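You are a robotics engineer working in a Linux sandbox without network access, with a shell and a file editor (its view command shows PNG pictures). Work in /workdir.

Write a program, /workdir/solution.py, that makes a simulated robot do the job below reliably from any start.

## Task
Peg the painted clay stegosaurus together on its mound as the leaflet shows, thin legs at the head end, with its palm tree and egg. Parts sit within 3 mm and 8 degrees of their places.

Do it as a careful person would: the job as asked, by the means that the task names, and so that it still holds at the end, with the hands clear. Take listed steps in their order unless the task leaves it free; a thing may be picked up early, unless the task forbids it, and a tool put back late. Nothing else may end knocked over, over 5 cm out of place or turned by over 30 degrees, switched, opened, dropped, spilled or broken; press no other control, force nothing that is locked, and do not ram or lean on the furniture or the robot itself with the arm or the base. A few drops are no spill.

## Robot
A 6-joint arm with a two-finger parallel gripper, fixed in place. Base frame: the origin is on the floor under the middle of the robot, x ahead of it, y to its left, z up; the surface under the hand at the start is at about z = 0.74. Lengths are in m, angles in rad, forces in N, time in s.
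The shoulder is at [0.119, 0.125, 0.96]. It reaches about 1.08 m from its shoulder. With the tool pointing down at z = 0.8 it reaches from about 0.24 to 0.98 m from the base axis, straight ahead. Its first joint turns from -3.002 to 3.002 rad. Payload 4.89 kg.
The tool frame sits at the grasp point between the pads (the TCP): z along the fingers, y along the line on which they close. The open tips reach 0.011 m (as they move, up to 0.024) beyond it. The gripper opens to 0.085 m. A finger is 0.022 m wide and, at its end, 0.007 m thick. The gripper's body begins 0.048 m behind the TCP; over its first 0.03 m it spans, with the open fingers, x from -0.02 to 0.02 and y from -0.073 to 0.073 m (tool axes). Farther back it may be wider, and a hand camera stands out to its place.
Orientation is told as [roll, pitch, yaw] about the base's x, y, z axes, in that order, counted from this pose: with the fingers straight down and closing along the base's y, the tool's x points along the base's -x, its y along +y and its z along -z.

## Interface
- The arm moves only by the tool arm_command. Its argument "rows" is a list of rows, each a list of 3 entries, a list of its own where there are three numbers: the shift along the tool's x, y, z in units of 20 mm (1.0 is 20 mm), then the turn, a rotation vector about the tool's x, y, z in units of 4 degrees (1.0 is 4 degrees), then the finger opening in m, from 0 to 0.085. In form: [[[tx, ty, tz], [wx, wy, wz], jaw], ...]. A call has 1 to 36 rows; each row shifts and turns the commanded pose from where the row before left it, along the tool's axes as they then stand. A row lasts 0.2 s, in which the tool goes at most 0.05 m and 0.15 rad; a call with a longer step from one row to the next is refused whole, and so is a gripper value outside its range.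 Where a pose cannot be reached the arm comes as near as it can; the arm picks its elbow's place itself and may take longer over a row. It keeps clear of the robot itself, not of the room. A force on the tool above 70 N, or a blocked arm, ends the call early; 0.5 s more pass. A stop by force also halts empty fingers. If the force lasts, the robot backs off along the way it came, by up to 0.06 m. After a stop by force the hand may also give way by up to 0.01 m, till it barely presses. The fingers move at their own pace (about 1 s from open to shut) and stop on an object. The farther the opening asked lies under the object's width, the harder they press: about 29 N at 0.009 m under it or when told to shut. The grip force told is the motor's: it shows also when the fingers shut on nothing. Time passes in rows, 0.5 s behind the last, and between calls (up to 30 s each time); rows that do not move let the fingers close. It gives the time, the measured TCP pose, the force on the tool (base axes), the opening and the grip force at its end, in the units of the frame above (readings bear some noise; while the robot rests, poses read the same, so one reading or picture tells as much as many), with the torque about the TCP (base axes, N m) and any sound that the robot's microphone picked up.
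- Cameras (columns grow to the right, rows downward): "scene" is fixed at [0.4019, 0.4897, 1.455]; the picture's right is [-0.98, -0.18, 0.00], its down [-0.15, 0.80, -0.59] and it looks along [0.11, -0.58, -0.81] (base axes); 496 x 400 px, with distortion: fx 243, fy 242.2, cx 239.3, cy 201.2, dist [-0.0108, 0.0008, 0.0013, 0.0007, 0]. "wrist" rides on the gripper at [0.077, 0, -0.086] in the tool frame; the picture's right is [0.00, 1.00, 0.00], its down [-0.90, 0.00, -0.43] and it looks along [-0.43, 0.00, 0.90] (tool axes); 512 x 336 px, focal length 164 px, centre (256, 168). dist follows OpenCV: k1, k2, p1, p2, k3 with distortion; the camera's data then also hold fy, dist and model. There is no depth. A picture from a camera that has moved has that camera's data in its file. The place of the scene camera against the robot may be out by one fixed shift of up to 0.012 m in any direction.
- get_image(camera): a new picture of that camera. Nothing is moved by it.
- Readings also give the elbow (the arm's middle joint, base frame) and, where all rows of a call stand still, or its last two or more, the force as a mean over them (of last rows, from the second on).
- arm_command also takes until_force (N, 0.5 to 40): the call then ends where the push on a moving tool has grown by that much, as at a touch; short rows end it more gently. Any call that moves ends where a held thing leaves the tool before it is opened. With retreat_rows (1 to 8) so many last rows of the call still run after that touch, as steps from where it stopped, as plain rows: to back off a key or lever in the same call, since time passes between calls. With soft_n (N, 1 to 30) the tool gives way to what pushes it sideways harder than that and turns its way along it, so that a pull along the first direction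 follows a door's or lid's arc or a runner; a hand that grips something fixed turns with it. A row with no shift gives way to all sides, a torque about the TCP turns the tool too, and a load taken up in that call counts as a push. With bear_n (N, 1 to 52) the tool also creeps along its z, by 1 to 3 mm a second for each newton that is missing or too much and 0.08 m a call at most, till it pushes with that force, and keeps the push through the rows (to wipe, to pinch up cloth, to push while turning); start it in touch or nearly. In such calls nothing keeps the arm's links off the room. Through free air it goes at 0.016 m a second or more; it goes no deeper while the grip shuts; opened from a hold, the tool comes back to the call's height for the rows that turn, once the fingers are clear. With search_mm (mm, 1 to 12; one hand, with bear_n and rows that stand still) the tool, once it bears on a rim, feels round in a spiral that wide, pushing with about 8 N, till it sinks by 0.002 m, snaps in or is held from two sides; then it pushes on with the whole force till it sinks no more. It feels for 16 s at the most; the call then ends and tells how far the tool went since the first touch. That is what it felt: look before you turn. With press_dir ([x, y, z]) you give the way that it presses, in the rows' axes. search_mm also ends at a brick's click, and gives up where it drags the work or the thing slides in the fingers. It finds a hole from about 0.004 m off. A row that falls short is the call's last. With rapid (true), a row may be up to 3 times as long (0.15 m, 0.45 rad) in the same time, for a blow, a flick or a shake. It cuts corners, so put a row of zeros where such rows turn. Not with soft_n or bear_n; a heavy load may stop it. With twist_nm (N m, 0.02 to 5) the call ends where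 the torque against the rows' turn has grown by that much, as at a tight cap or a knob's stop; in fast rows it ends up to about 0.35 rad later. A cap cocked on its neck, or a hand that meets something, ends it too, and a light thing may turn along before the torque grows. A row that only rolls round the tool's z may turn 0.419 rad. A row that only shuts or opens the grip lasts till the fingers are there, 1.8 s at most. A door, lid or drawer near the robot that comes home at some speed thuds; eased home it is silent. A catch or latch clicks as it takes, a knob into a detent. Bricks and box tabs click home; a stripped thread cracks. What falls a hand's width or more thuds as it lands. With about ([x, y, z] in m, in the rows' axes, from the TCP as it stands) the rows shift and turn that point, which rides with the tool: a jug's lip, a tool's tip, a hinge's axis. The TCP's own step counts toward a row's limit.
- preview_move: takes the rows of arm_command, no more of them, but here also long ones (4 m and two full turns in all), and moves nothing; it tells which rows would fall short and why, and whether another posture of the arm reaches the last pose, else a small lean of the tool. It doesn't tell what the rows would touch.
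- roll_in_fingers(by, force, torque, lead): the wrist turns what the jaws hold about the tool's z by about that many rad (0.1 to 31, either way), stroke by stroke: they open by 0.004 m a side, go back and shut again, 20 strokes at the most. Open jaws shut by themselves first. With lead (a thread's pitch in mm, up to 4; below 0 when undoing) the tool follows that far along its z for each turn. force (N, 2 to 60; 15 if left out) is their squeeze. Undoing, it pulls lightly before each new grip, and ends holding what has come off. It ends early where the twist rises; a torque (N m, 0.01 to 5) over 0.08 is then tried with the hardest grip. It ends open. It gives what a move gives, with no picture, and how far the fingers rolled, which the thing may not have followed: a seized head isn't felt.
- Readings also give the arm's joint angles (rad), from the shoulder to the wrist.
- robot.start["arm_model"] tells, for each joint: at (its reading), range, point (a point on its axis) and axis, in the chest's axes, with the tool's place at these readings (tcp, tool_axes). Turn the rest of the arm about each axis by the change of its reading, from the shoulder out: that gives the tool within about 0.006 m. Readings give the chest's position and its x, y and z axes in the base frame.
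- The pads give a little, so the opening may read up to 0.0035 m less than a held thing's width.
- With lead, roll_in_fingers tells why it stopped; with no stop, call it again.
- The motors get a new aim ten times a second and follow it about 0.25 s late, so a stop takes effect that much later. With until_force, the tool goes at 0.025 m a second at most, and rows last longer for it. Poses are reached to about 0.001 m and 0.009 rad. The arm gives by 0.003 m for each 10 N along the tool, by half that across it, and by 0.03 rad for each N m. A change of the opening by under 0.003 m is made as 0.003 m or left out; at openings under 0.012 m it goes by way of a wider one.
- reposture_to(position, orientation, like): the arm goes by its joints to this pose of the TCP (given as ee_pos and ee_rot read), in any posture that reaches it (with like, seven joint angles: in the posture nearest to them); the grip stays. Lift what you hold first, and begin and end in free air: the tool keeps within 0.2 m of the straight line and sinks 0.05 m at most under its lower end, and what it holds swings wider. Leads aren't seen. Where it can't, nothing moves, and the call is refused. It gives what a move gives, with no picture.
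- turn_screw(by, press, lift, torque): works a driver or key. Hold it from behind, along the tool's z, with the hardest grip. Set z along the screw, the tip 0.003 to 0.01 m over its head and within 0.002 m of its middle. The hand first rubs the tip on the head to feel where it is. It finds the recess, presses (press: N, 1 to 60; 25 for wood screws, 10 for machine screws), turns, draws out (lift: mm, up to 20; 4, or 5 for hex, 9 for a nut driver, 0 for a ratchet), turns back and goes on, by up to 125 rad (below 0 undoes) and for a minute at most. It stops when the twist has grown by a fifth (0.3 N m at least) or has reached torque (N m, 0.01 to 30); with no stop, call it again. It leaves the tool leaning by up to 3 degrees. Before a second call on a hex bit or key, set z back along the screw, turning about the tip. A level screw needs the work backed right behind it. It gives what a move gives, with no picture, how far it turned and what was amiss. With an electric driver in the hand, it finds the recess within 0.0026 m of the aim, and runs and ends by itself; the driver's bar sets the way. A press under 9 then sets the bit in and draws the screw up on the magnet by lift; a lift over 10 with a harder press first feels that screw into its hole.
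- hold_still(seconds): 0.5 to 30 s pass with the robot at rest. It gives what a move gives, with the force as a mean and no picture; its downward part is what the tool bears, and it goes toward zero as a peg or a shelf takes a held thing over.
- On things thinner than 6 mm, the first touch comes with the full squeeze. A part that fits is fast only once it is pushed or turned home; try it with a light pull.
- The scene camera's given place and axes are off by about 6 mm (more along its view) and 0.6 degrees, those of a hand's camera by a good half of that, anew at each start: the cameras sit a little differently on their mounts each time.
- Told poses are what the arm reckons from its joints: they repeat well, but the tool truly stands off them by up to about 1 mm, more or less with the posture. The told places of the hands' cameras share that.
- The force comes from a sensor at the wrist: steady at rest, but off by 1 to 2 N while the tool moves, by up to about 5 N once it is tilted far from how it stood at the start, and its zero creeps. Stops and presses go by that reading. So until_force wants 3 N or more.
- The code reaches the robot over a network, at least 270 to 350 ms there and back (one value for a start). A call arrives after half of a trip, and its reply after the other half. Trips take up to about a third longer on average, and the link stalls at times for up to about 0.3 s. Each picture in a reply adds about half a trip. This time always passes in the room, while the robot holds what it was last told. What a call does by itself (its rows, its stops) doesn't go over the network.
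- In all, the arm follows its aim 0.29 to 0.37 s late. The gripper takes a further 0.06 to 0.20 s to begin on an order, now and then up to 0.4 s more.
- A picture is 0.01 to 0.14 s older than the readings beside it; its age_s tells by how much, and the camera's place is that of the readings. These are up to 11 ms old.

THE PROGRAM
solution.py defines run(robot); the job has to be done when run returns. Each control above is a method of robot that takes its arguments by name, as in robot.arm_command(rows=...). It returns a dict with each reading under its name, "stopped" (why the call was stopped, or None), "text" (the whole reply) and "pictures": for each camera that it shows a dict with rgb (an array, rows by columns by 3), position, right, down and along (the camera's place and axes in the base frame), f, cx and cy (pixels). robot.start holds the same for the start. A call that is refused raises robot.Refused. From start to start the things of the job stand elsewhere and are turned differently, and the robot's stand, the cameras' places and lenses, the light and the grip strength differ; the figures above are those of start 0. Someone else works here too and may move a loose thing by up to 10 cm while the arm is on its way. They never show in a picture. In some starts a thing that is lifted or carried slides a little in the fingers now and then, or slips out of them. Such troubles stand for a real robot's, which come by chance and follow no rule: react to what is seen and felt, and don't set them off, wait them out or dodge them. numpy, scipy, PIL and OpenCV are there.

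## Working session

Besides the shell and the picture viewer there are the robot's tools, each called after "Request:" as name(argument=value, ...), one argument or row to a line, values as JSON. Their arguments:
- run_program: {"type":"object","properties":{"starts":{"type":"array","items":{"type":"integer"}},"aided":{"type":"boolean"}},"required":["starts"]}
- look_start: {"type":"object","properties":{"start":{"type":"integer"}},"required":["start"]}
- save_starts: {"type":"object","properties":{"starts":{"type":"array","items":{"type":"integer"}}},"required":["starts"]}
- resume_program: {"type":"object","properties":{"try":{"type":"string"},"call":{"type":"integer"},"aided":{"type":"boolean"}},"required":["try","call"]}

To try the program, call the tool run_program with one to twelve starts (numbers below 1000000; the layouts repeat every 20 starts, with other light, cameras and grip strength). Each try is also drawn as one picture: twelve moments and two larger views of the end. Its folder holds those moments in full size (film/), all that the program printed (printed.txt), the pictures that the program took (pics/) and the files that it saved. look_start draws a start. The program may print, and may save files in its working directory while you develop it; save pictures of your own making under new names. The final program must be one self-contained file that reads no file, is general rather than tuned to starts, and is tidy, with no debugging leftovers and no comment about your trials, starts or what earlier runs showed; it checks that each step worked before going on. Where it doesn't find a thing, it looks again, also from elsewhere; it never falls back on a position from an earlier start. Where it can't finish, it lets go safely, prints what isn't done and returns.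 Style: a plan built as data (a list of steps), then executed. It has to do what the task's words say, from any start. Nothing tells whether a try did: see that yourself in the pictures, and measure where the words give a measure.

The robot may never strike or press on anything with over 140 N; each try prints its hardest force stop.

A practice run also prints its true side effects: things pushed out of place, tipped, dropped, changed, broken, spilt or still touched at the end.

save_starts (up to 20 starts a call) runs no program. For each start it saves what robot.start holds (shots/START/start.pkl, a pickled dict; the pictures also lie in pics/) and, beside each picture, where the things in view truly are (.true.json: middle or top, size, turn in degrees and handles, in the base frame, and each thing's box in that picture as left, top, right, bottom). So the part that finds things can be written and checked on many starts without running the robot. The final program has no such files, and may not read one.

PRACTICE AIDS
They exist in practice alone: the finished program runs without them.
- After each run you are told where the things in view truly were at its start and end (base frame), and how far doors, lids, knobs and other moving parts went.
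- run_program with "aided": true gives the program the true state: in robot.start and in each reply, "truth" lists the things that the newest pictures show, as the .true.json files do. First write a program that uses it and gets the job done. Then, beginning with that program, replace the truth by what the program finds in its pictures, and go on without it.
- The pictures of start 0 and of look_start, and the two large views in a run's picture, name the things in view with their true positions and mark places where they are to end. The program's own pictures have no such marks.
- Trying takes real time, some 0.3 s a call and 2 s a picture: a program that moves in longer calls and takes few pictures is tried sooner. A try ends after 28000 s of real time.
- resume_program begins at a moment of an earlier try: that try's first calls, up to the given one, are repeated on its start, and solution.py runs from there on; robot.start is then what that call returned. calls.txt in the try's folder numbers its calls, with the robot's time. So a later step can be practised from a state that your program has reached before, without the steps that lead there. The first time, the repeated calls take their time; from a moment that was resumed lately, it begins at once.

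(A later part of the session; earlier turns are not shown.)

View /workdir/v/a.png

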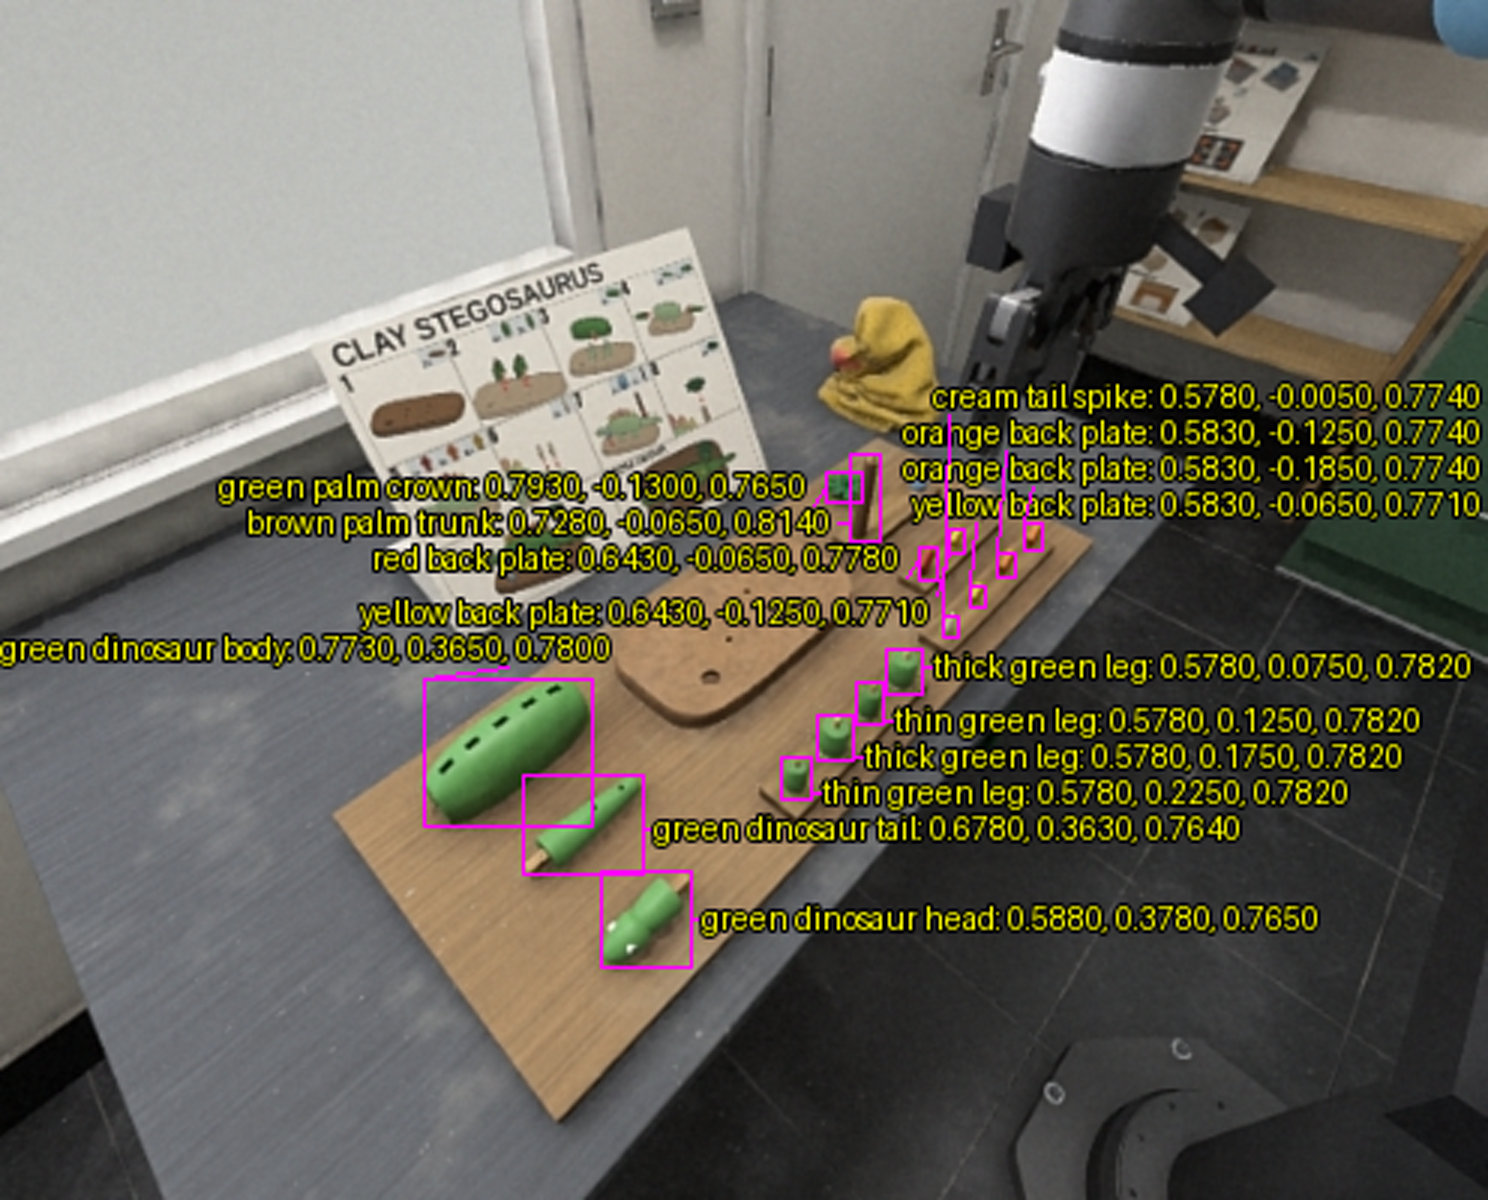

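View /workdir/v/b.png

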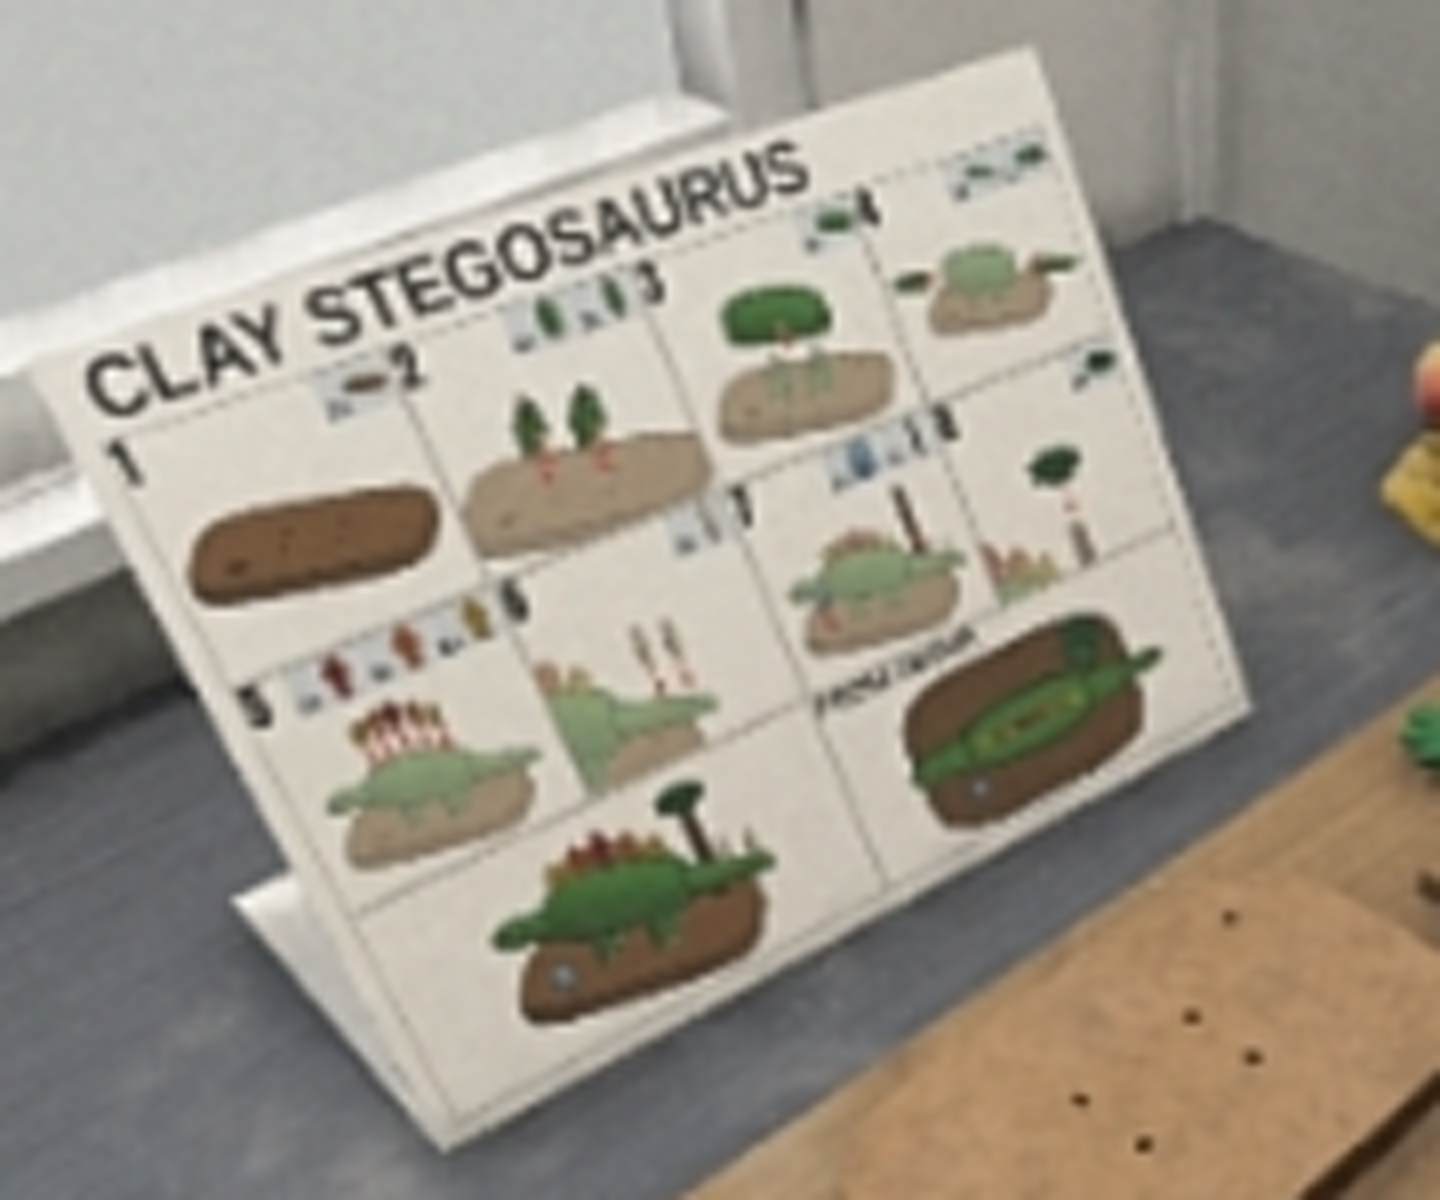

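```bash
cd /workdir; mkdir -p dev; cat > dev/base0.py <<'EOF'
import time, pickle
import numpy as np, cv2
from scipy.spatial.transform import Rotation as Rot
np.set_printoptions(precision=4, suppress=True, linewidth=200)
DOWN = np.diag([-1.0, 1.0, -1.0])
def rot(yaw=0., pitch=0., roll=0.):
    return Rot.from_euler('xyz', [roll, pitch, yaw]).as_matrix() @ DOWN
class Arm:
    def __init__(s, robot):
        s.r = robot; s.last = robot.start; s.jaw = min(0.085, robot.start['grip_width']); s.sync(); s.shots=[]
    def meas(s):
        return np.array(s.last['ee_pos']), Rot.from_euler('xyz', s.last['ee_rot']).as_matrix() @ DOWN
    def sync(s):
        s.p, s.R = s.meas()
    def rows(s, p, R, step=0.04, ang=0.12, jaw=None):
        jaw = s.jaw if jaw is None else jaw
        w = Rot.from_matrix(s.R.T @ R).as_rotvec()
        d = np.array(p) - s.p
        n = int(max(1, np.ceil(np.linalg.norm(d) / step), np.ceil(np.linalg.norm(w) / ang)))
        out = []; Rc = s.R
        for i in range(n):
            out.append([(Rc.T @ d / n / 0.02).tolist(), (np.degrees(w / n) / 4).tolist(), float(jaw)])
            Rc = Rc @ Rot.from_rotvec(w / n).as_matrix()
        s.p, s.R, s.jaw = np.array(p, float), R, jaw
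        return out
    def send(s, rows, **k):
        for i in range(0, len(rows), 36):
            t=time.time()
            s.last = s.r.arm_command(rows=rows[i:i + 36], **k)
            p,R=s.meas()
            print('t',s.last['time'],'p',p,'err',(p-s.p)*1000,'rerr',np.degrees(Rot.from_matrix(R@s.R.T).as_rotvec()),'F',s.last['ft_force'],'T',s.last['wrist_torque'],'w',s.last['grip_width'],s.last['grasp_force'],s.last['stopped'],list(s.last.get('pictures',{})),k)
        return s.last
    def go(s, p, R=None, step=0.04, ang=0.12, jaw=None, still=0, **k):
        rows=s.rows(p, s.R if R is None else R, step, ang, jaw)
        rows+=[[[0,0,0],[0,0,0],s.jaw]]*still
        return s.send(rows, **k)
    def shot(s,tag='',cam='wrist'):
        r=s.r.get_image(camera=cam)
        d={k:v for k,v in r.items() if k!='pictures'}; d['pic']=r['pictures'][cam]; d['tag']=tag
        s.shots.append(d); return d
    def dump(s):
        pickle.dump(s.shots,open('shots.pkl','wb'))
EOF
cat > dev/e1.py <<'EOF'
def run(robot):
    a=Arm(robot)
    r=a.go([0.6,0.12,1.05],rot()); print(r['text']); print(r.keys())
    d=a.shot('top'); print(d['text']); print({k:v for k,v in d['pic'].items() if k!='rgb'})
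    # leaflet
    for y,z in ((0.12,0.98),(0.22,0.92),(0.05,0.92)):
        a.go([0.76,y,z],rot(0,-0.6),still=2); a.shot('leaflet')
    a.go([0.62,0.12,1.0],rot(),still=2)
    for yaw in (0,-1.57,1.57):
        a.go([0.72,0.13,0.86],rot(yaw),still=2); a.shot('mound')
    a.go([0.72,0.13,0.95],rot())
    for p in ([0.6,0.15,0.86],[0.61,0.375,0.83],[0.69,0.365,0.83],[0.78,0.365,0.86]):
        a.go(p,rot(),still=2); a.shot('part')
    for p in ([0.78,0.33,0.86],[0.68,0.33,0.83],[0.59,0.33,0.83]):
        a.go(p,rot(1.57),still=2); a.shot('part')
    a.go([0.6,0.3,0.95],rot())
    a.go([0.6,-0.1,0.95],rot())
    for p in ([0.6,-0.035,0.84],[0.6,-0.155,0.84],[0.66,-0.155,0.84],[0.79,-0.17,0.84]):
        a.go(p,rot(),still=2); a.shot('part')
    a.go([0.75,-0.17,0.95],rot())
    a.go([0.74,-0.065,0.92],rot(),still=2); a.shot('part')
    a.dump()
EOF
cat dev/base0.py dev/e1.py > solution.py
python3 - <<'EOF'
import json,numpy as np
# leaflet corners by triangulation (starts 5 and 0)
def ray(i,u,v):
    c=json.load(open(f'/workdir/shots/{i}/pics/000_scene.json'))
    d=np.array(c['along'])+np.array(c['right'])*(u-c['cx'])/c['f']+np.array(c['down'])*(v-c['cy'])/c['f']
    return np.array(c['position']),d/np.linalg.norm(d)
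def tri(*rs):
    A=sum(np.eye(3)-np.outer(d,d) for o,d in rs);b=sum((np.eye(3)-np.outer(d,d))@o for o,d in rs);return np.linalg.solve(A,b)
print(tri(ray(5,100+445/8,70+1150/8),ray(0,337/4,100+810/4)))
print(tri(ray(5,100+1252/8,70+708/8),ray(0,506/4,100+340/4)))
print(tri(ray(5,100+1033/8,70+45/8),ray(0,168/4,100+122/4)))
EOF
```

```text
[0.6512572  0.42803384 1.04649867]
[0.71168919 0.1620624  0.98841169]
[0.76777808 0.19657179 1.16308771]
```

```bash
cd /workdir; python3 - <<'EOF'
import json,numpy as np
def ray(i,u,v):
    c=json.load(open(f'/workdir/shots/{i}/pics/000_scene.json'))
    d=np.array(c['along'])+np.array(c['right'])*(u-c['cx'])/c['f']+np.array(c['down'])*(v-c['cy'])/c['f']
    return np.array(c['position']),d/np.linalg.norm(d)
def pl(r,z=0.74): o,d=r; return o+d*(z-o[2])/d[2]
print(pl(ray(5,100+445/8,70+1150/8)),pl(ray(0,337/4,100+810/4)))
print(pl(ray(5,100+1252/8,70+708/8)),pl(ray(0,506/4,100+340/4)))
for z in (0.9,0.95,1.0): print(pl(ray(5,100+1033/8,70+45/8),z),pl(ray(0,168/4,100+122/4),z))
for i in range(20): print(json.load(open(f'/workdir/shots/{i}/pics/000_scene.json')))
EOF
```

```text
[0.92160867 0.3233517  0.74      ] [0.8577648  0.40445605 0.74      ]
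[ 0.88647389 -0.09349256  0.74      ] [ 0.93325713 -0.01338685  0.74      ]
[ 1.23404686 -0.29389911  0.9       ] [ 1.22391406 -0.08037771  0.9       ]
[ 1.12996884 -0.1949204   0.95      ] [ 1.14985874 -0.02901935  0.95      ]
[ 1.02589082 -0.09594169  1.        ] [1.07580342 0.022339   1.        ]
{'position': [0.4019, 0.4897, 1.455], 'right': [-0.983, -0.1836, 0.0], 'down': [-0.1489, 0.7971, -0.5852], 'along': [0.1074, -0.5752, -0.8109], 'f': 243.0, 'cx': 239.3, 'cy': 201.2, 'fy': 242.2, 'dist': [-0.0108, 0.0008, 0.0013, 0.0007, 0], 'model': 'radial', 'age_s': 0.059}
{'position': [0.0618, 0.498, 1.4562], 'right': [-0.1673, -0.9859, 0.0], 'down': [-0.7349, 0.1247, -0.6666], 'along': [0.6572, -0.1115, -0.7454], 'f': 262.0, 'cx': 239.3, 'cy': 201.2, 'fy': 261.0, 'dist': [-0.0108, 0.0008, 0.0013, 0.0007, 0], 'model': 'radial', 'age_s': 0.035}
{'position': [0.2294, -0.6383, 1.3], 'right': [0.7778, -0.6285, 0.0], 'down': [-0.3361, -0.4159, -0.8451], 'along': [0.5311, 0.6573, -0.5347], 'f': 268.7, 'cx': 239.3, 'cy': 201.2, 'fy': 267.8, 'dist': [-0.0108, 0.0008, 0.0013, 0.0007, 0], 'model': 'radial', 'age_s': 0.027}
{'position': [0.2299, -0.487, 1.3025], 'right': [0.7962, -0.605, 0.0], 'down': [-0.2392, -0.3148, -0.9185], 'along': [0.5557, 0.7314, -0.3953], 'f': 258.6, 'cx': 239.3, 'cy': 201.2, 'fy': 257.6, 'dist': [-0.0108, 0.0008, 0.0013, 0.0007, 0], 'model': 'radial', 'age_s': 0.042}
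{'position': [0.0606, -0.4881, 1.3014], 'right': [0.7484, -0.6632, 0.0], 'down': [-0.3021, -0.3409, -0.8902], 'along': [0.5904, 0.6663, -0.4555], 'f': 228.0, 'cx': 239.3, 'cy': 201.2, 'fy': 227.2, 'dist': [-0.0108, 0.0008, 0.0013, 0.0007, 0], 'model': 'radial', 'age_s': 0.106}
{'position': [0.4085, 0.4912, 1.2966], 'right': [-0.717, -0.6971, 0.0], 'down': [-0.5048, 0.5193, -0.6896], 'along': [0.4807, -0.4944, -0.7242], 'f': 244.4, 'cx': 239.3, 'cy': 201.2, 'fy': 243.5, 'dist': [-0.0108, 0.0008, 0.0013, 0.0007, 0], 'model': 'radial', 'age_s': 0.06}
{'position': [0.4055, 0.4882, 1.4574], 'right': [-0.9077, -0.4197, 0.0], 'down': [-0.2867, 0.6202, -0.7302], 'along': [0.3064, -0.6628, -0.6833], 'f': 207.5, 'cx': 239.3, 'cy': 201.2, 'fy': 206.8, 'dist': [-0.0108, 0.0008, 0.0013, 0.0007, 0], 'model': 'radial', 'age_s': 0.019}
{'position': [0.2261, -0.4855, 1.3012], 'right': [0.9196, -0.3929, 0.0], 'down': [-0.1851, -0.4333, -0.882], 'along': [0.3465, 0.8111, -0.4712], 'f': 215.7, 'cx': 239.3, 'cy': 201.2, 'fy': 214.9, 'dist': [-0.0108, 0.0008, 0.0013, 0.0007, 0], 'model': 'radial', 'age_s': 0.087}
{'position': [0.4039, 0.4918, 1.2941], 'right': [-0.8991, -0.4377, 0.0], 'down': [-0.3771, 0.7746, -0.5078], 'along': [0.2223, -0.4566, -0.8615], 'f': 251.2, 'cx': 239.3, 'cy': 201.2, 'fy': 250.2, 'dist': [-0.0108, 0.0008, 0.0013, 0.0007, 0], 'model': 'radial', 'age_s': 0.015}
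{'position': [0.4103, 0.4908, 1.2982], 'right': [-0.6671, -0.745, 0.0], 'down': [-0.4728, 0.4234, -0.7728], 'along': [0.5757, -0.5155, -0.6347], 'f': 197.6, 'cx': 239.3, 'cy': 201.2, 'fy': 196.9, 'dist': [-0.0108, 0.0008, 0.0013, 0.0007, 0], 'model': 'radial', 'age_s': 0.034}
{'position': [0.2237, 0.6357, 1.4596], 'right': [-0.9672, -0.2539, 0.0], 'down': [-0.1419, 0.5406, -0.8292], 'along': [0.2106, -0.802, -0.5589], 'f': 225.5, 'cx': 239.3, 'cy': 201.2, 'fy': 224.6, 'dist': [-0.0108, 0.0008, 0.0013, 0.0007, 0], 'model': 'radial', 'age_s': 0.044}
{'position': [0.0645, 0.4936, 1.3013], 'right': [-0.405, -0.9143, 0.0], 'down': [-0.4222, 0.187, -0.887], 'along': [0.811, -0.3592, -0.4618], 'f': 240.5, 'cx': 239.3, 'cy': 201.2, 'fy': 239.6, 'dist': [-0.0108, 0.0008, 0.0013, 0.0007, 0], 'model': 'radial', 'age_s': 0.071}
{'position': [0.0532, -0.6362, 1.4587], 'right': [0.9743, -0.2254, 0.0], 'down': [-0.1373, -0.5936, -0.793], 'along': [0.1787, 0.7726, -0.6093], 'f': 212.7, 'cx': 239.3, 'cy': 201.2, 'fy': 211.9, 'dist': [-0.0108, 0.0008, 0.0013, 0.0007, 0], 'model': 'radial', 'age_s': 0.103}
{'position': [0.4034, 0.4893, 1.2957], 'right': [-0.9546, -0.2977, 0.0], 'down': [-0.2322, 0.7446, -0.6259], 'along': [0.1864, -0.5975, -0.7799], 'f': 253.0, 'cx': 239.3, 'cy': 201.2, 'fy': 252.1, 'dist': [-0.0108, 0.0008, 0.0013, 0.0007, 0], 'model': 'radial', 'age_s': 0.119}
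{'position': [0.4104, 0.492, 1.2974], 'right': [-0.6092, -0.7931, 0.0], 'down': [-0.5376, 0.413, -0.7351], 'along': [0.583, -0.4478, -0.6779], 'f': 214.8, 'cx': 239.3, 'cy': 201.2, 'fy': 214.0, 'dist': [-0.0108, 0.0008, 0.0013, 0.0007, 0], 'model': 'radial', 'age_s': 0.042}
{'position': [0.062, -0.6459, 1.457], 'right': [0.3255, -0.9455, 0.0], 'down': [-0.6679, -0.2299, -0.7079], 'along': [0.6693, 0.2304, -0.7063], 'f': 237.0, 'cx': 239.3, 'cy': 201.2, 'fy': 236.1, 'dist': [-0.0108, 0.0008, 0.0013, 0.0007, 0], 'model': 'radial', 'age_s': 0.022}
{'position': [0.0614, -0.4875, 1.3036], 'right': [0.74, -0.6726, 0.0], 'down': [-0.2229, -0.2452, -0.9435], 'along': [0.6346, 0.6982, -0.3314], 'f': 252.3, 'cx': 239.3, 'cy': 201.2, 'fy': 251.3, 'dist': [-0.0108, 0.0008, 0.0013, 0.0007, 0], 'model': 'radial', 'age_s': 0.02}
{'position': [0.0614, -0.6384, 1.302], 'right': [0.7123, -0.7018, 0.0], 'down': [-0.2964, -0.3008, -0.9065], 'along': [0.6362, 0.6457, -0.4223], 'f': 258.0, 'cx': 239.3, 'cy': 201.2, 'fy': 257.1, 'dist': [-0.0108, 0.0008, 0.0013, 0.0007, 0], 'model': 'radial', 'age_s': 0.063}
{'position': [0.225, -0.487, 1.2984], 'right': [0.9349, -0.3548, 0.0], 'down': [-0.2224, -0.5859, -0.7793], 'along': [0.2765, 0.7286, -0.6267], 'f': 245.0, 'cx': 239.3, 'cy': 201.2, 'fy': 244.1, 'dist': [-0.0108, 0.0008, 0.0013, 0.0007, 0], 'model': 'radial', 'age_s': 0.094}
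{'position': [0.0649, -0.4913, 1.3047], 'right': [0.506, -0.8625, 0.0], 'down': [-0.2333, -0.1369, -0.9627], 'along': [0.8304, 0.4871, -0.2705], 'f': 220.2, 'cx': 239.3, 'cy': 201.2, 'fy': 219.4, 'dist': [-0.0108, 0.0008, 0.0013, 0.0007, 0], 'model': 'radial', 'age_s': 0.097}
```

```bash
cd /workdir; python3 - <<'EOF'
s=open('dev/e1.py').read()
s=s.replace("""    for y,z in ((0.12,0.98),(0.22,0.92),(0.05,0.92)):
        a.go([0.76,y,z],rot(0,-0.6),still=2); a.shot('leaflet')
""","""    for x,y,z in ((0.84,0.19,0.92),(0.9,0.3,0.97),(0.93,0.12,0.97),(0.87,0.3,0.87),(0.89,0.12,0.87)):
        a.go([x,y,z],rot(0,-0.5),still=2); a.shot('leaflet')
""")
open('dev/e1.py','w').write(s)
EOF
cat dev/base0.py dev/e1.py > solution.py
```

```text
(no output)
```

Request:
run_program(
  starts=[0],
  aided=true,
)

```text
start 0: the program ran to its end; ended at 82 s after 47 calls; force stops 0; side effects: none; picture: runs/003_start0/film.png
truly, at the start (base frame, m): thin green leg middle [0.578, 0.225, 0.782], turned -90.0 degrees; thin green leg middle [0.578, 0.125, 0.782], turned -90.0 degrees; thick green leg middle [0.578, 0.075, 0.782], turned -90.0 degrees; thick green leg middle [0.578, 0.175, 0.782], turned -90.0 degrees; green dinosaur body middle [0.773, 0.365, 0.78], turned -90.0 degrees; green dinosaur head middle [0.588, 0.378, 0.765], turned -90.0 degrees; green dinosaur tail middle [0.678, 0.363, 0.764], turned -90.0 degrees; yellow back plate middle [0.583, -0.065, 0.771], turned -90.0 degrees; orange back plate middle [0.583, -0.185, 0.774], turned -90.0 degrees; red back plate middle [0.643, -0.065, 0.778], turned -90.0 degrees; orange back plate middle [0.583, -0.125, 0.774], turned -90.0 degrees; yellow back plate middle [0.643, -0.125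, 0.771], turned -90.0 degrees; cream tail spike middle [0.643, -0.185, 0.774], turned -90.0 degrees; brown palm trunk middle [0.728, -0.065, 0.814], turned -90.0 degrees; green palm crown middle [0.793, -0.13, 0.765], turned -90.0 degrees; blue clay egg middle [0.728, -0.185, 0.772], turned -90.0 degrees
truly, at the end (base frame, m): thin green leg middle [0.578, 0.225, 0.782], turned -90.0 degrees; thin green leg middle [0.578, 0.125, 0.782], turned -90.0 degrees; thick green leg middle [0.578, 0.075, 0.782], turned -90.0 degrees; thick green leg middle [0.578, 0.175, 0.782], turned -90.0 degrees; green dinosaur body middle [0.773, 0.365, 0.78], turned -90.0 degrees; green dinosaur head middle [0.588, 0.378, 0.765], turned -90.0 degrees; green dinosaur tail middle [0.678, 0.363, 0.764], turned -90.0 degrees; yellow back plate middle [0.583, -0.065, 0.771], turned -90.0 degrees; orange back plate middle [0.583, -0.185, 0.774], turned -90.0 degrees; red back plate middle [0.643, -0.065, 0.778], turned -90.0 degrees; orange back plate middle [0.583, -0.125, 0.774], turned -90.0 degrees; yellow back plate middle [0.643, -0.125, 0.771], turned -90.0 degrees; cream tail spike middle [0.643, -0.185, 0.774], turned -90.0 degrees; cream tail spike middle [0.578, -0.005, 0.774], turned -90.0 degrees; brown palm trunk middle [0.728, -0.065, 0.814], turned -90.0 degrees; green palm crown middle [0.793, -0.13, 0.765], turned -90.0 degrees
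 0.0004  0.1719 -0.1719] F [-0.2, -0.3, -0.2] T [0.04, -0.04, 0.0] w 0.0852 0.0 None [] {}
t 39.7 p [0.7195 0.1297 0.9499] err [-0.5 -0.3 -0.1] rerr [-0.114   0.1723 -0.4009] F [-0.1, 0.0, -0.5] T [0.01, -0.02, -0.03] w 0.0852 0.0 None [] {}
t 41.9 p [0.6003 0.1506 0.8604] err [0.3 0.6 0.4] rerr [-0.1142  0.1722 -0.2863] F [0.0, 0.0, -0.4] T [0.01, 0.0, -0.01] w 0.0852 0.0 None [] {}
t 45.1 p [0.6101 0.3757 0.8298] err [ 0.1  0.7 -0.2] rerr [ 0.1146 -0.0003 -0.2865] F [0.0, -0.5, -0.1] T [0.09, -0.02, -0.01] w 0.0852 0.0 None [] {}
t 47.6 p [0.6903 0.3649 0.8293] err [ 0.3 -0.1 -0.7] rerr [ 0.1146 -0.0003 -0.2865] F [-0.6, 0.0, -0.1] T [-0.01, -0.09, 0.0] w 0.0852 0.0 None [] {}
t 50.1 p [0.7804 0.3646 0.8597] err [ 0.4 -0.4 -0.3] rerr [ 0.1146 -0.0003 -0.2865] F [0.0, -0.3, -0.1] T [0.05, -0.01, 0.0] w 0.0852 0.0 None [] {}
t 54.9 p [0.7809 0.3303 0.8599] err [ 0.9  0.3 -0.1] rerr [ 0.2295  0.2289 -0.0568] F [0.2, 0.0, -0.2] T [-0.01, 0.04, -0.01] w 0.0852 0.1 None [] {}
t 57.4 p [0.6811 0.3298 0.8299] err [ 1.1 -0.2 -0.1] rerr [ 0.2297  0.2287 -0.1714] F [0.5, 0.3, -0.4] T [-0.03, 0.08, 0.0] w 0.0852 0.0 None [] {}
t 60.0 p [0.591  0.3302 0.8297] err [ 1.   0.2 -0.3] rerr [ 0.2297  0.2287 -0.1714] F [0.0, -0.4, -0.1] T [0.07, -0.01, -0.01] w 0.0852 0.0 None [] {}
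t 64.3 p [0.6004 0.3002 0.95  ] err [0.4 0.2 0. ] rerr [ 0.0572 -0.1146 -0.1145] F [0.0, -0.1, -0.1] T [0.0, 0.0, -0.01] w 0.0852 0.0 None [] {}
t 67.3 p [ 0.5994 -0.0997  0.9503] err [-0.6  0.3  0.3] rerr [ 0.1717 -0.1721 -0.1143] F [0.2, -0.5, -0.5] T [0.05, 0.04, 0.0] w 0.0852 0.2 None [] {}
t 69.5 p [ 0.5995 -0.0348  0.84  ] err [-0.5  0.2  0. ] rerr [ 0.0572 -0.1146 -0.1145] F [-0.2, -0.4, -0.3] T [0.05, -0.04, 0.01] w 0.0852 0.0 None [] {}
t 72.1 p [ 0.599  -0.1548  0.8402] err [-1.   0.2  0.2] rerr [ 0.0572 -0.1146 -0.1145] F [0.3, -0.5, -0.2] T [0.07, 0.05, 0.01] w 0.0852 0.2 None [] {}
t 74.4 p [ 0.6594 -0.1547  0.8404] err [-0.6  0.3  0.4] rerr [ 0.0572 -0.1146 -0.1145] F [-0.6, -0.5, -0.1] T [0.06, -0.08, -0.01] w 0.0852 0.1 None [] {}
t 77.2 p [ 0.7888 -0.1704  0.8399] err [-1.2 -0.4 -0.1] rerr [ 0.0572 -0.1146 -0.1145] F [-0.4, -0.1, -0.2] T [0.01, -0.07, 0.0] w 0.0852 0.1 None [] {}
t 79.3 p [ 0.7486 -0.1699  0.95  ] err [-1.4  0.1  0. ] rerr [ 0.0571 -0.1719 -0.1145] F [0.0, -0.4, -0.2] T [0.07, 0.0, -0.02] w 0.0852 0.1 None [] {}
t 81.3 p [ 0.7396 -0.0653  0.9207] err [-0.4 -0.3  0.7] rerr [ 0.0572 -0.1146 -0.1145] F [-0.1, -0.3, 0.0] T [0.04, -0.03, 0.0] w 0.0852 0.0 None [] {}
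```

```bash
cd /workdir; ls runs/003_start0 runs/003_start0/*/; head -c 6000 runs/003_start0/printed.txt; head -5 runs/003_start0/calls.txt
```

```text
runs/003_start0:
calls.txt
film
film.png
pics
printed.txt
shots.pkl
solution.py

runs/003_start0/film/:
00_0s.png
01_6s.png
02_17s.png
03_23s.png
04_28s.png
05_35s.png
06_48s.png
07_55s.png
08_60s.png
09_67s.png
10_78s.png
11_82s.png

runs/003_start0/pics/:
000_scene.json
000_scene.png
000_wrist.json
000_wrist.png
002_wrist.json
002_wrist.png
005_wrist.json
005_wrist.png
007_wrist.json
007_wrist.png
010_wrist.json
010_wrist.png
012_wrist.json
012_wrist.png
015_wrist.json
015_wrist.png
019_wrist.json
019_wrist.png
021_wrist.json
021_wrist.png
025_wrist.json
025_wrist.png
029_wrist.json
029_wrist.png
031_wrist.json
031_wrist.png
034_wrist.json
034_wrist.png
036_wrist.json
036_wrist.png
039_wrist.json
039_wrist.png
041_wrist.json
041_wrist.png
044_wrist.json
044_wrist.png
049_wrist.json
049_wrist.png
051_wrist.json
051_wrist.png
054_wrist.json
054_wrist.png
056_wrist.json
056_wrist.png
060_wrist.json
060_wrist.png
t 2.0 p [0.6    0.1199 1.0502] err [ 0.  -0.1  0.2] rerr [-0.1146  0.1146  0.0001] F [0.1, -0.7, 0.4] T [0.1, 0.0, 0.0] w 0.0852 0.0 None [] {}
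time: 2.0
ee_pos: [0.6, 0.1199, 1.0502]
ee_rot: [-0.002, 0.002, 0.0]
ft_force: [0.1, -0.7, 0.4]
wrist_torque: [0.1, 0.0, 0.0]
grip_width: 0.0852
grasp_force: 0.0
joint angles: [-0.024, 0.131, 0.0, 1.67, 1.798, 1.574, -0.026]
elbow: [0.1149, 0.006, 1.381]
joints allow a turn about the tool's z of: [2.967, -2.967]
chest position: [-0.0001, -0.0, 0.96]
chest axes: [[1.0, 0.0001, 0.0], [-0.0001, 1.0, 0.0], [0.0, 0.0, 1.0]]
dict_keys(['stopped', 'text', 'time', 'ee_pos', 'ee_rot', 'ft_force', 'wrist_torque', 'grip_width', 'grasp_force', 'joint angles', 'elbow', "joints allow a turn about the tool's z of", 'chest position', 'chest axes', 'truth', 'pictures'])
taken
{'position': array([0.5232, 0.12  , 1.1366]), 'right': array([-0.0011,  1.    , -0.0007]), 'down': array([0.9021, 0.0012, 0.4314]), 'along': array([ 0.4314, -0.0002, -0.9021]), 'f': 163.9, 'cx': 256.0, 'cy': 168.0, 'age_s': 0.034}
t 5.6 p [0.8395 0.1897 0.9194] err [-0.5 -0.3 -0.6] rerr [ 0.1008  0.1144 -0.117 ] F [-0.3, -0.6, 2.2] T [0.05, 0.14, 0.04] w 0.0852 0.1 None [] {}
t 8.3 p [0.8996 0.3004 0.9697] err [-0.4  0.4 -0.3] rerr [ 0.1008  0.1144 -0.117 ] F [0.0, -0.5, 1.8] T [0.04, 0.14, 0.04] w 0.0852 0.1 None [] {}
t 11.3 p [0.9301 0.12   0.9701] err [0.1 0.  0.1] rerr [ 0.1007  0.0571 -0.117 ] F [0.4, 0.1, 1.8] T [-0.02, 0.21, -0.02] w 0.0852 0.1 None [] {}
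t 14.4 p [0.8698 0.3002 0.8698] err [-0.2  0.2 -0.2] rerr [ 0.1007  0.0571 -0.117 ] F [0.1, -0.4, 1.9] T [0.04, 0.16, 0.02] w 0.0852 0.1 None [] {}
t 17.4 p [0.89   0.1201 0.87  ] err [0.  0.1 0. ] rerr [ 0.1007  0.0571 -0.117 ] F [0.3, 0.0, 1.6] T [-0.02, 0.19, 0.0] w 0.0852 0.0 None [] {}
t 20.9 p [0.6194 0.1199 0.9998] err [-0.6 -0.1 -0.2] rerr [-0.0575 -0.1718 -0.1147] F [0.2, -0.1, -0.3] T [0.03, 0.02, -0.01] w 0.0852 0.3 None [] {}
t 23.3 p [0.7194 0.1297 0.86  ] err [-0.6 -0.3  0. ] rerr [-0.0575 -0.1718 -0.1147] F [-0.7, -0.4, 0.0] T [0.05, -0.1, 0.01] w 0.0852 0.1 None [] {}
t 28.0 p [0.7196 0.1297 0.8604] err [-0.4 -0.3  0.4] rerr [0.     0.     0.0573] F [-0.1, -0.2, 0.0] T [0.03, -0.02, 0.01] w 0.0852 0.0 None [] {}
t 35.4 p [0.7199 0.1296 0.8602] err [-0.1 -0.4  0.2] rerr [ 0.0004  0.1719 -0.1719] F [-0.2, -0.3, -0.2] T [0.04, -0.04, 0.0] w 0.0852 0.0 None [] {}
t 39.7 p [0.7195 0.1297 0.9499] err [-0.5 -0.3 -0.1] rerr [-0.114   0.1723 -0.4009] F [-0.1, 0.0, -0.5] T [0.01, -0.02, -0.03] w 0.0852 0.0 None [] {}
t 41.9 p [0.6003 0.1506 0.8604] err [0.3 0.6 0.4] rerr [-0.1142  0.1722 -0.2863] F [0.0, 0.0, -0.4] T [0.01, 0.0, -0.01] w 0.0852 0.0 None [] {}
t 45.1 p [0.6101 0.3757 0.8298] err [ 0.1  0.7 -0.2] rerr [ 0.1146 -0.0003 -0.2865] F [0.0, -0.5, -0.1] T [0.09, -0.02, -0.01] w 0.0852 0.0 None [] {}
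t 47.6 p [0.6903 0.3649 0.8293] err [ 0.3 -0.1 -0.7] rerr [ 0.1146 -0.0003 -0.2865] F [-0.6, 0.0, -0.1] T [-0.01, -0.09, 0.0] w 0.0852 0.0 None [] {}
t 50.1 p [0.7804 0.3646 0.8597] err [ 0.4 -0.4 -0.3] rerr [ 0.1146 -0.0003 -0.2865] F [0.0, -0.3, -0.1] T [0.05, -0.01, 0.0] w 0.0852 0.0 None [] {}
t 54.9 p [0.7809 0.3303 0.8599] err [ 0.9  0.3 -0.1] rerr [ 0.2295  0.2289 -0.0568] F [0.2, 0.0, -0.2] T [-0.01, 0.04, -0.01] w 0.0852 0.1 None [] {}
t 57.4 p [0.6811 0.3298 0.8299] err [ 1.1 -0.2 -0.1] rerr [ 0.2297  0.2287 -0.1714] F [0.5, 0.3, -0.4] T [-0.03, 0.08, 0.0] w 0.0852 0.0 None [] {}
t 60.0 p [0.591  0.3302 0.8297] err [ 1.   0.2 -0.3] rerr [ 0.2297  0.2287 -0.1714] F [0.0, -0.4, -0.1] T [0.07, -0.01, -0.01] w 0.0852 0.0 None [] {}
t 64.3 p [0.6004 0.3002 0.95  ] err [0.4 0.2 0. ] rerr [ 0.0572 -0.1146 -0.1145] F [0.0, -0.1, -0.1] T [0.0, 0.0, -0.01] w 0.0852 0.0 None [] {}
t 67.3 p [ 0.5994 -0.0997  0.9503] err [-0.6  0.3  0.3] rerr [ 0.1717 -0.1721 -0.1143] F [0.2, -0.5, -0.5] T [0.05, 0.04, 0.0] w 0.0852 0.2 None [] {}
t 69.5 p [ 0.5995 -0.0348  0.84  ] err [-0.5  0.2  0. ] rerr [ 0.0572 -0.1146 -0.1145] F [-0.2, -0.4, -0.3] T [0.05, -0.04, 0.01] w 0.0852 0.0 None [] {}
t 72.1 p [ 0.599  -0.1548  0.8402] err [-1.   0.2  0.2] rerr [ 0.0572 -0.1146 -0.1145] F [0.3, -0.5, -0.2] T [0.07, 0.05, 0.01] w 0.0852 0.2 None [] {}
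t 74.4 p [ 0.6594 -0.1547  0.8404] err [-0.6  0.3  0.4] rerr [ 0.0572 -0.1146 -0.1145] F [-0.6, -0.5, -0.1] T [0.06, -0.08, -0.01] w 0.0852 0.1 None [] {}
t 77.2 p [ 0.7888 -0.1704  0.8399] err [-1.2 -0.4 -0.1] rerr [ 0.0572 -0.1146 -0.1145] F [-0.4, -0.1, -0.2] T [0.01, -0.07, 0.0] w 0.0852 0.1 None [] {}
t 79.3 p [ 0.7486 -0.1699  0.95  ] err [-1.4  0.1  0. ] rerr [ 0.0571 -0.1719 -0.1145] F [0.0, -0.4, -0.2] T [0.07, 0.0, -0.02] w 0.0852 0.1 None [] {}
t 81.3 p [ 0.7396 -0.0653  0.9207] err [-0.4 -0.3  0.7] rerr [ 0.0572 -0.1146 -0.1145] F [-0.1, -0.3, 0.0] T [0.04, -0.03, 0.0] w 0.0852 0.0 None [] {}
1 2.0 s arm_command
2 2.5 s get_image
3 5.6 s arm_command
4 6.0 s get_image
5 8.3 s arm_command
```

View /workdir/runs/003_start0/film.png

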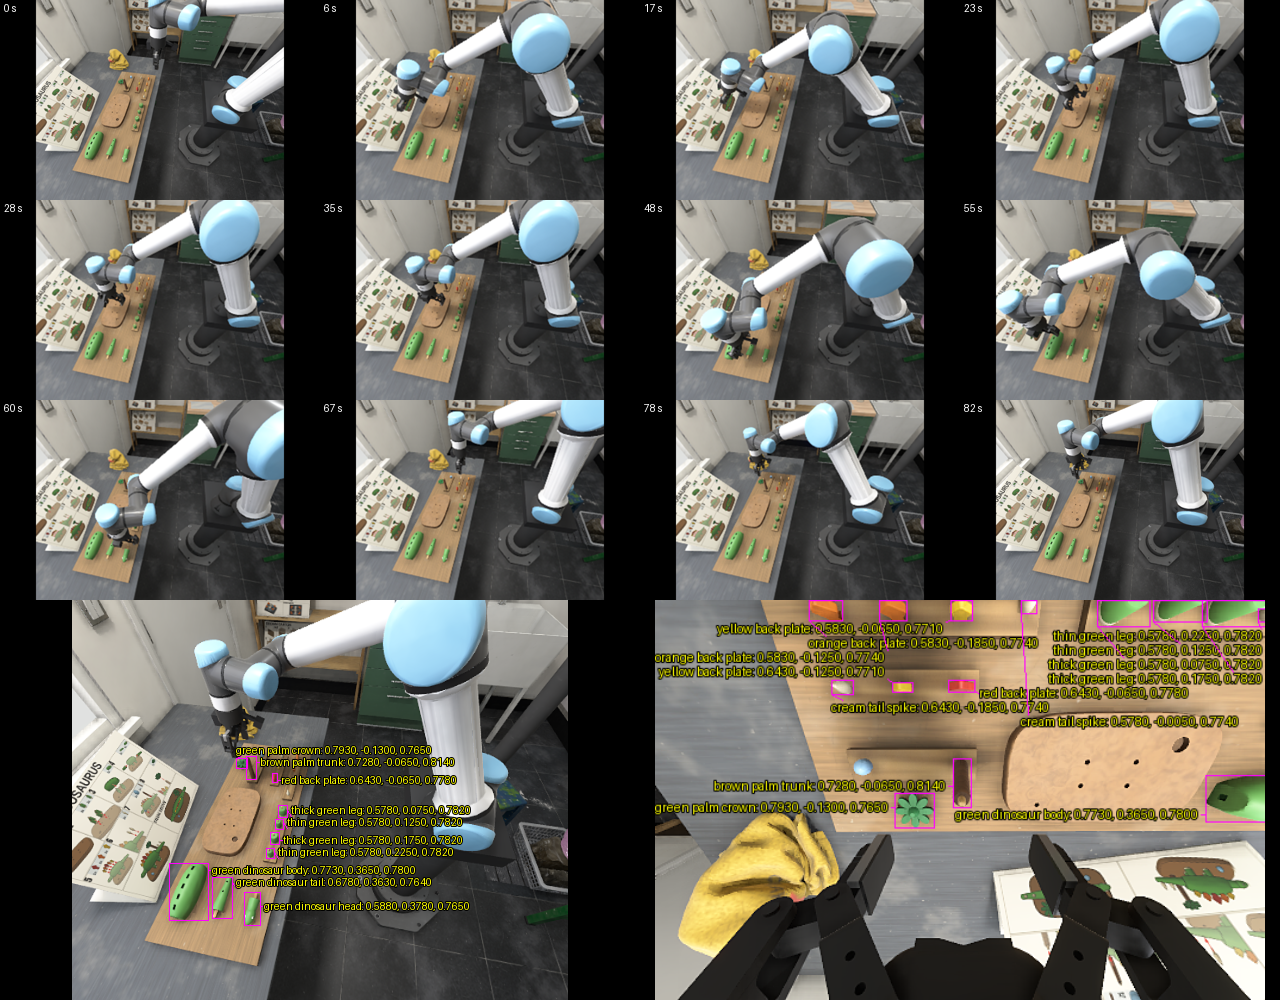

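```bash
cd /workdir; cat > dev/mont.py <<'EOF'
import sys,pickle,cv2,numpy as np
def mont(ims,cols,scale=1.0,path='/workdir/v/m.png'):
    ims=[cv2.resize(i,None,fx=scale,fy=scale,interpolation=cv2.INTER_CUBIC) for i in ims]
    h=max(i.shape[0] for i in ims);w=max(i.shape[1] for i in ims)
    ims=[cv2.copyMakeBorder(i,0,h-i.shape[0]+2,0,w-i.shape[1]+2,cv2.BORDER_CONSTANT) for i in ims]
    while len(ims)%cols: ims.append(ims[0]*0)
    cv2.imwrite(path,np.vstack([np.hstack(ims[i:i+cols]) for i in range(0,len(ims),cols)])[...,::-1])
EOF
python3 - <<'EOF'
import sys; sys.path.insert(0,'/workdir/dev')
from mont import *
S=pickle.load(open('/workdir/runs/003_start0/shots.pkl','rb'))
I=[s['pic']['rgb'] for s in S]
mont([i[::-1,::-1][100:] for i in I[1:6]],2,1.9,'/workdir/v/a.png')
mont([i[:260] for i in I[6:12]],2,1.9,'/workdir/v/b.png')
mont([i[:260] for i in I[12:16]],2,1.9,'/workdir/v/c.png')
mont([i[:260] for i in I[16:]],2,1.9,'/workdir/v/d.png')
print(S[6].keys()); print(S[6].get('truth'))
EOF
```

```text
dict_keys(['stopped', 'text', 'taken', 'truth', 'pic', 'tag'])
[{'name': 'thin green leg', 'centre': [0.578, 0.225, 0.782], 'size': [0.02, 0.02, 0.056], 'yaw': -90.0, 'tilt': 0, 'foot_top_z': [0.754, 0.81]}, {'name': 'thin green leg', 'centre': [0.578, 0.125, 0.782], 'size': [0.02, 0.02, 0.056], 'yaw': -90.0, 'tilt': 0, 'foot_top_z': [0.754, 0.81]}, {'name': 'thick green leg', 'centre': [0.578, 0.075, 0.782], 'size': [0.026, 0.026, 0.056], 'yaw': -90.0, 'tilt': 0, 'foot_top_z': [0.754, 0.81]}, {'name': 'thick green leg', 'centre': [0.578, 0.175, 0.782], 'size': [0.026, 0.026, 0.056], 'yaw': -90.0, 'tilt': 0, 'foot_top_z': [0.754, 0.81]}, {'name': 'green dinosaur body', 'centre': [0.773, 0.365, 0.78], 'size': [0.144, 0.057, 0.056], 'yaw': -90.0, 'tilt': 0, 'foot_top_z':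 [0.752, 0.808]}, {'name': 'green dinosaur head', 'centre': [0.588, 0.378, 0.765], 'size': [0.082, 0.029, 0.026], 'yaw': -90.0, 'tilt': 0, 'foot_top_z': [0.752, 0.778]}, {'name': 'green dinosaur tail', 'centre': [0.678, 0.363, 0.764], 'size': [0.111, 0.028, 0.025], 'yaw': -90.0, 'tilt': 0, 'foot_top_z': [0.752, 0.777]}, {'name': 'yellow back plate', 'centre': [0.583, -0.065, 0.771], 'size': [0.02, 0.007, 0.035], 'yaw': -90.0, 'tilt': 0, 'foot_top_z': [0.754, 0.789]}, {'name': 'red back plate', 'centre': [0.643, -0.065, 0.778], 'size': [0.026, 0.007, 0.047], 'yaw': -90.0, 'tilt': 0, 'foot_top_z': [0.754, 0.801]}, {'name': 'yellow back plate', 'centre': [0.643, -0.125, 0.771], 'size': [0.02, 0.007, 0.035], 'yaw': -90.0, 'tilt': 0, 'foot_top_z': [0.754, 0.789]}, {'name': 'cream tail spike', 'centre': [0.578, -0.005, 0.774], 'size': [0.012, 0.012, 0.043], 'yaw': -90.0, 'tilt': 0, 'foot_top_z': [0.753, 0.796]}, {'name': 'brown palm trunk', 'centre': [0.728, -0.065, 0.814], 'size': [0.018, 0.018, 0.121], 'yaw': -90.0, 'tilt': 0, 'foot_top_z': [0.754, 0.875]}, {'name': 'green palm crown', 'centre': [0.793, -0.13, 0.765], 'size': [0.054, 0.054, 0.026], 'yaw': -90.0, 'tilt': 0, 'foot_top_z': [0.752, 0.778]}, {'name': 'blue clay egg', 'centre': [0.728, -0.185, 0.772], 'size': [0.02, 0.02, 0.027], 'yaw': -90.0, 'tilt': 0, 'foot_top_z': [0.759, 0.786]}, {'name': 'brown clay mound', 'centre': [0.738, 0.12, 0.762], 'size': [0.256, 0.144, 0.02], 'yaw': -90.0, 'tilt': 0, 'foot_top_z': [0.752, 0.772]}, {'name': 'figure parts board', 'centre': [0.688, 0.12, 0.753], 'size': [0.76, 0.3, 0.026], 'yaw': -90.0, 'tilt': 0, 'foot_top_z': [0.74, 0.766]}]
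```

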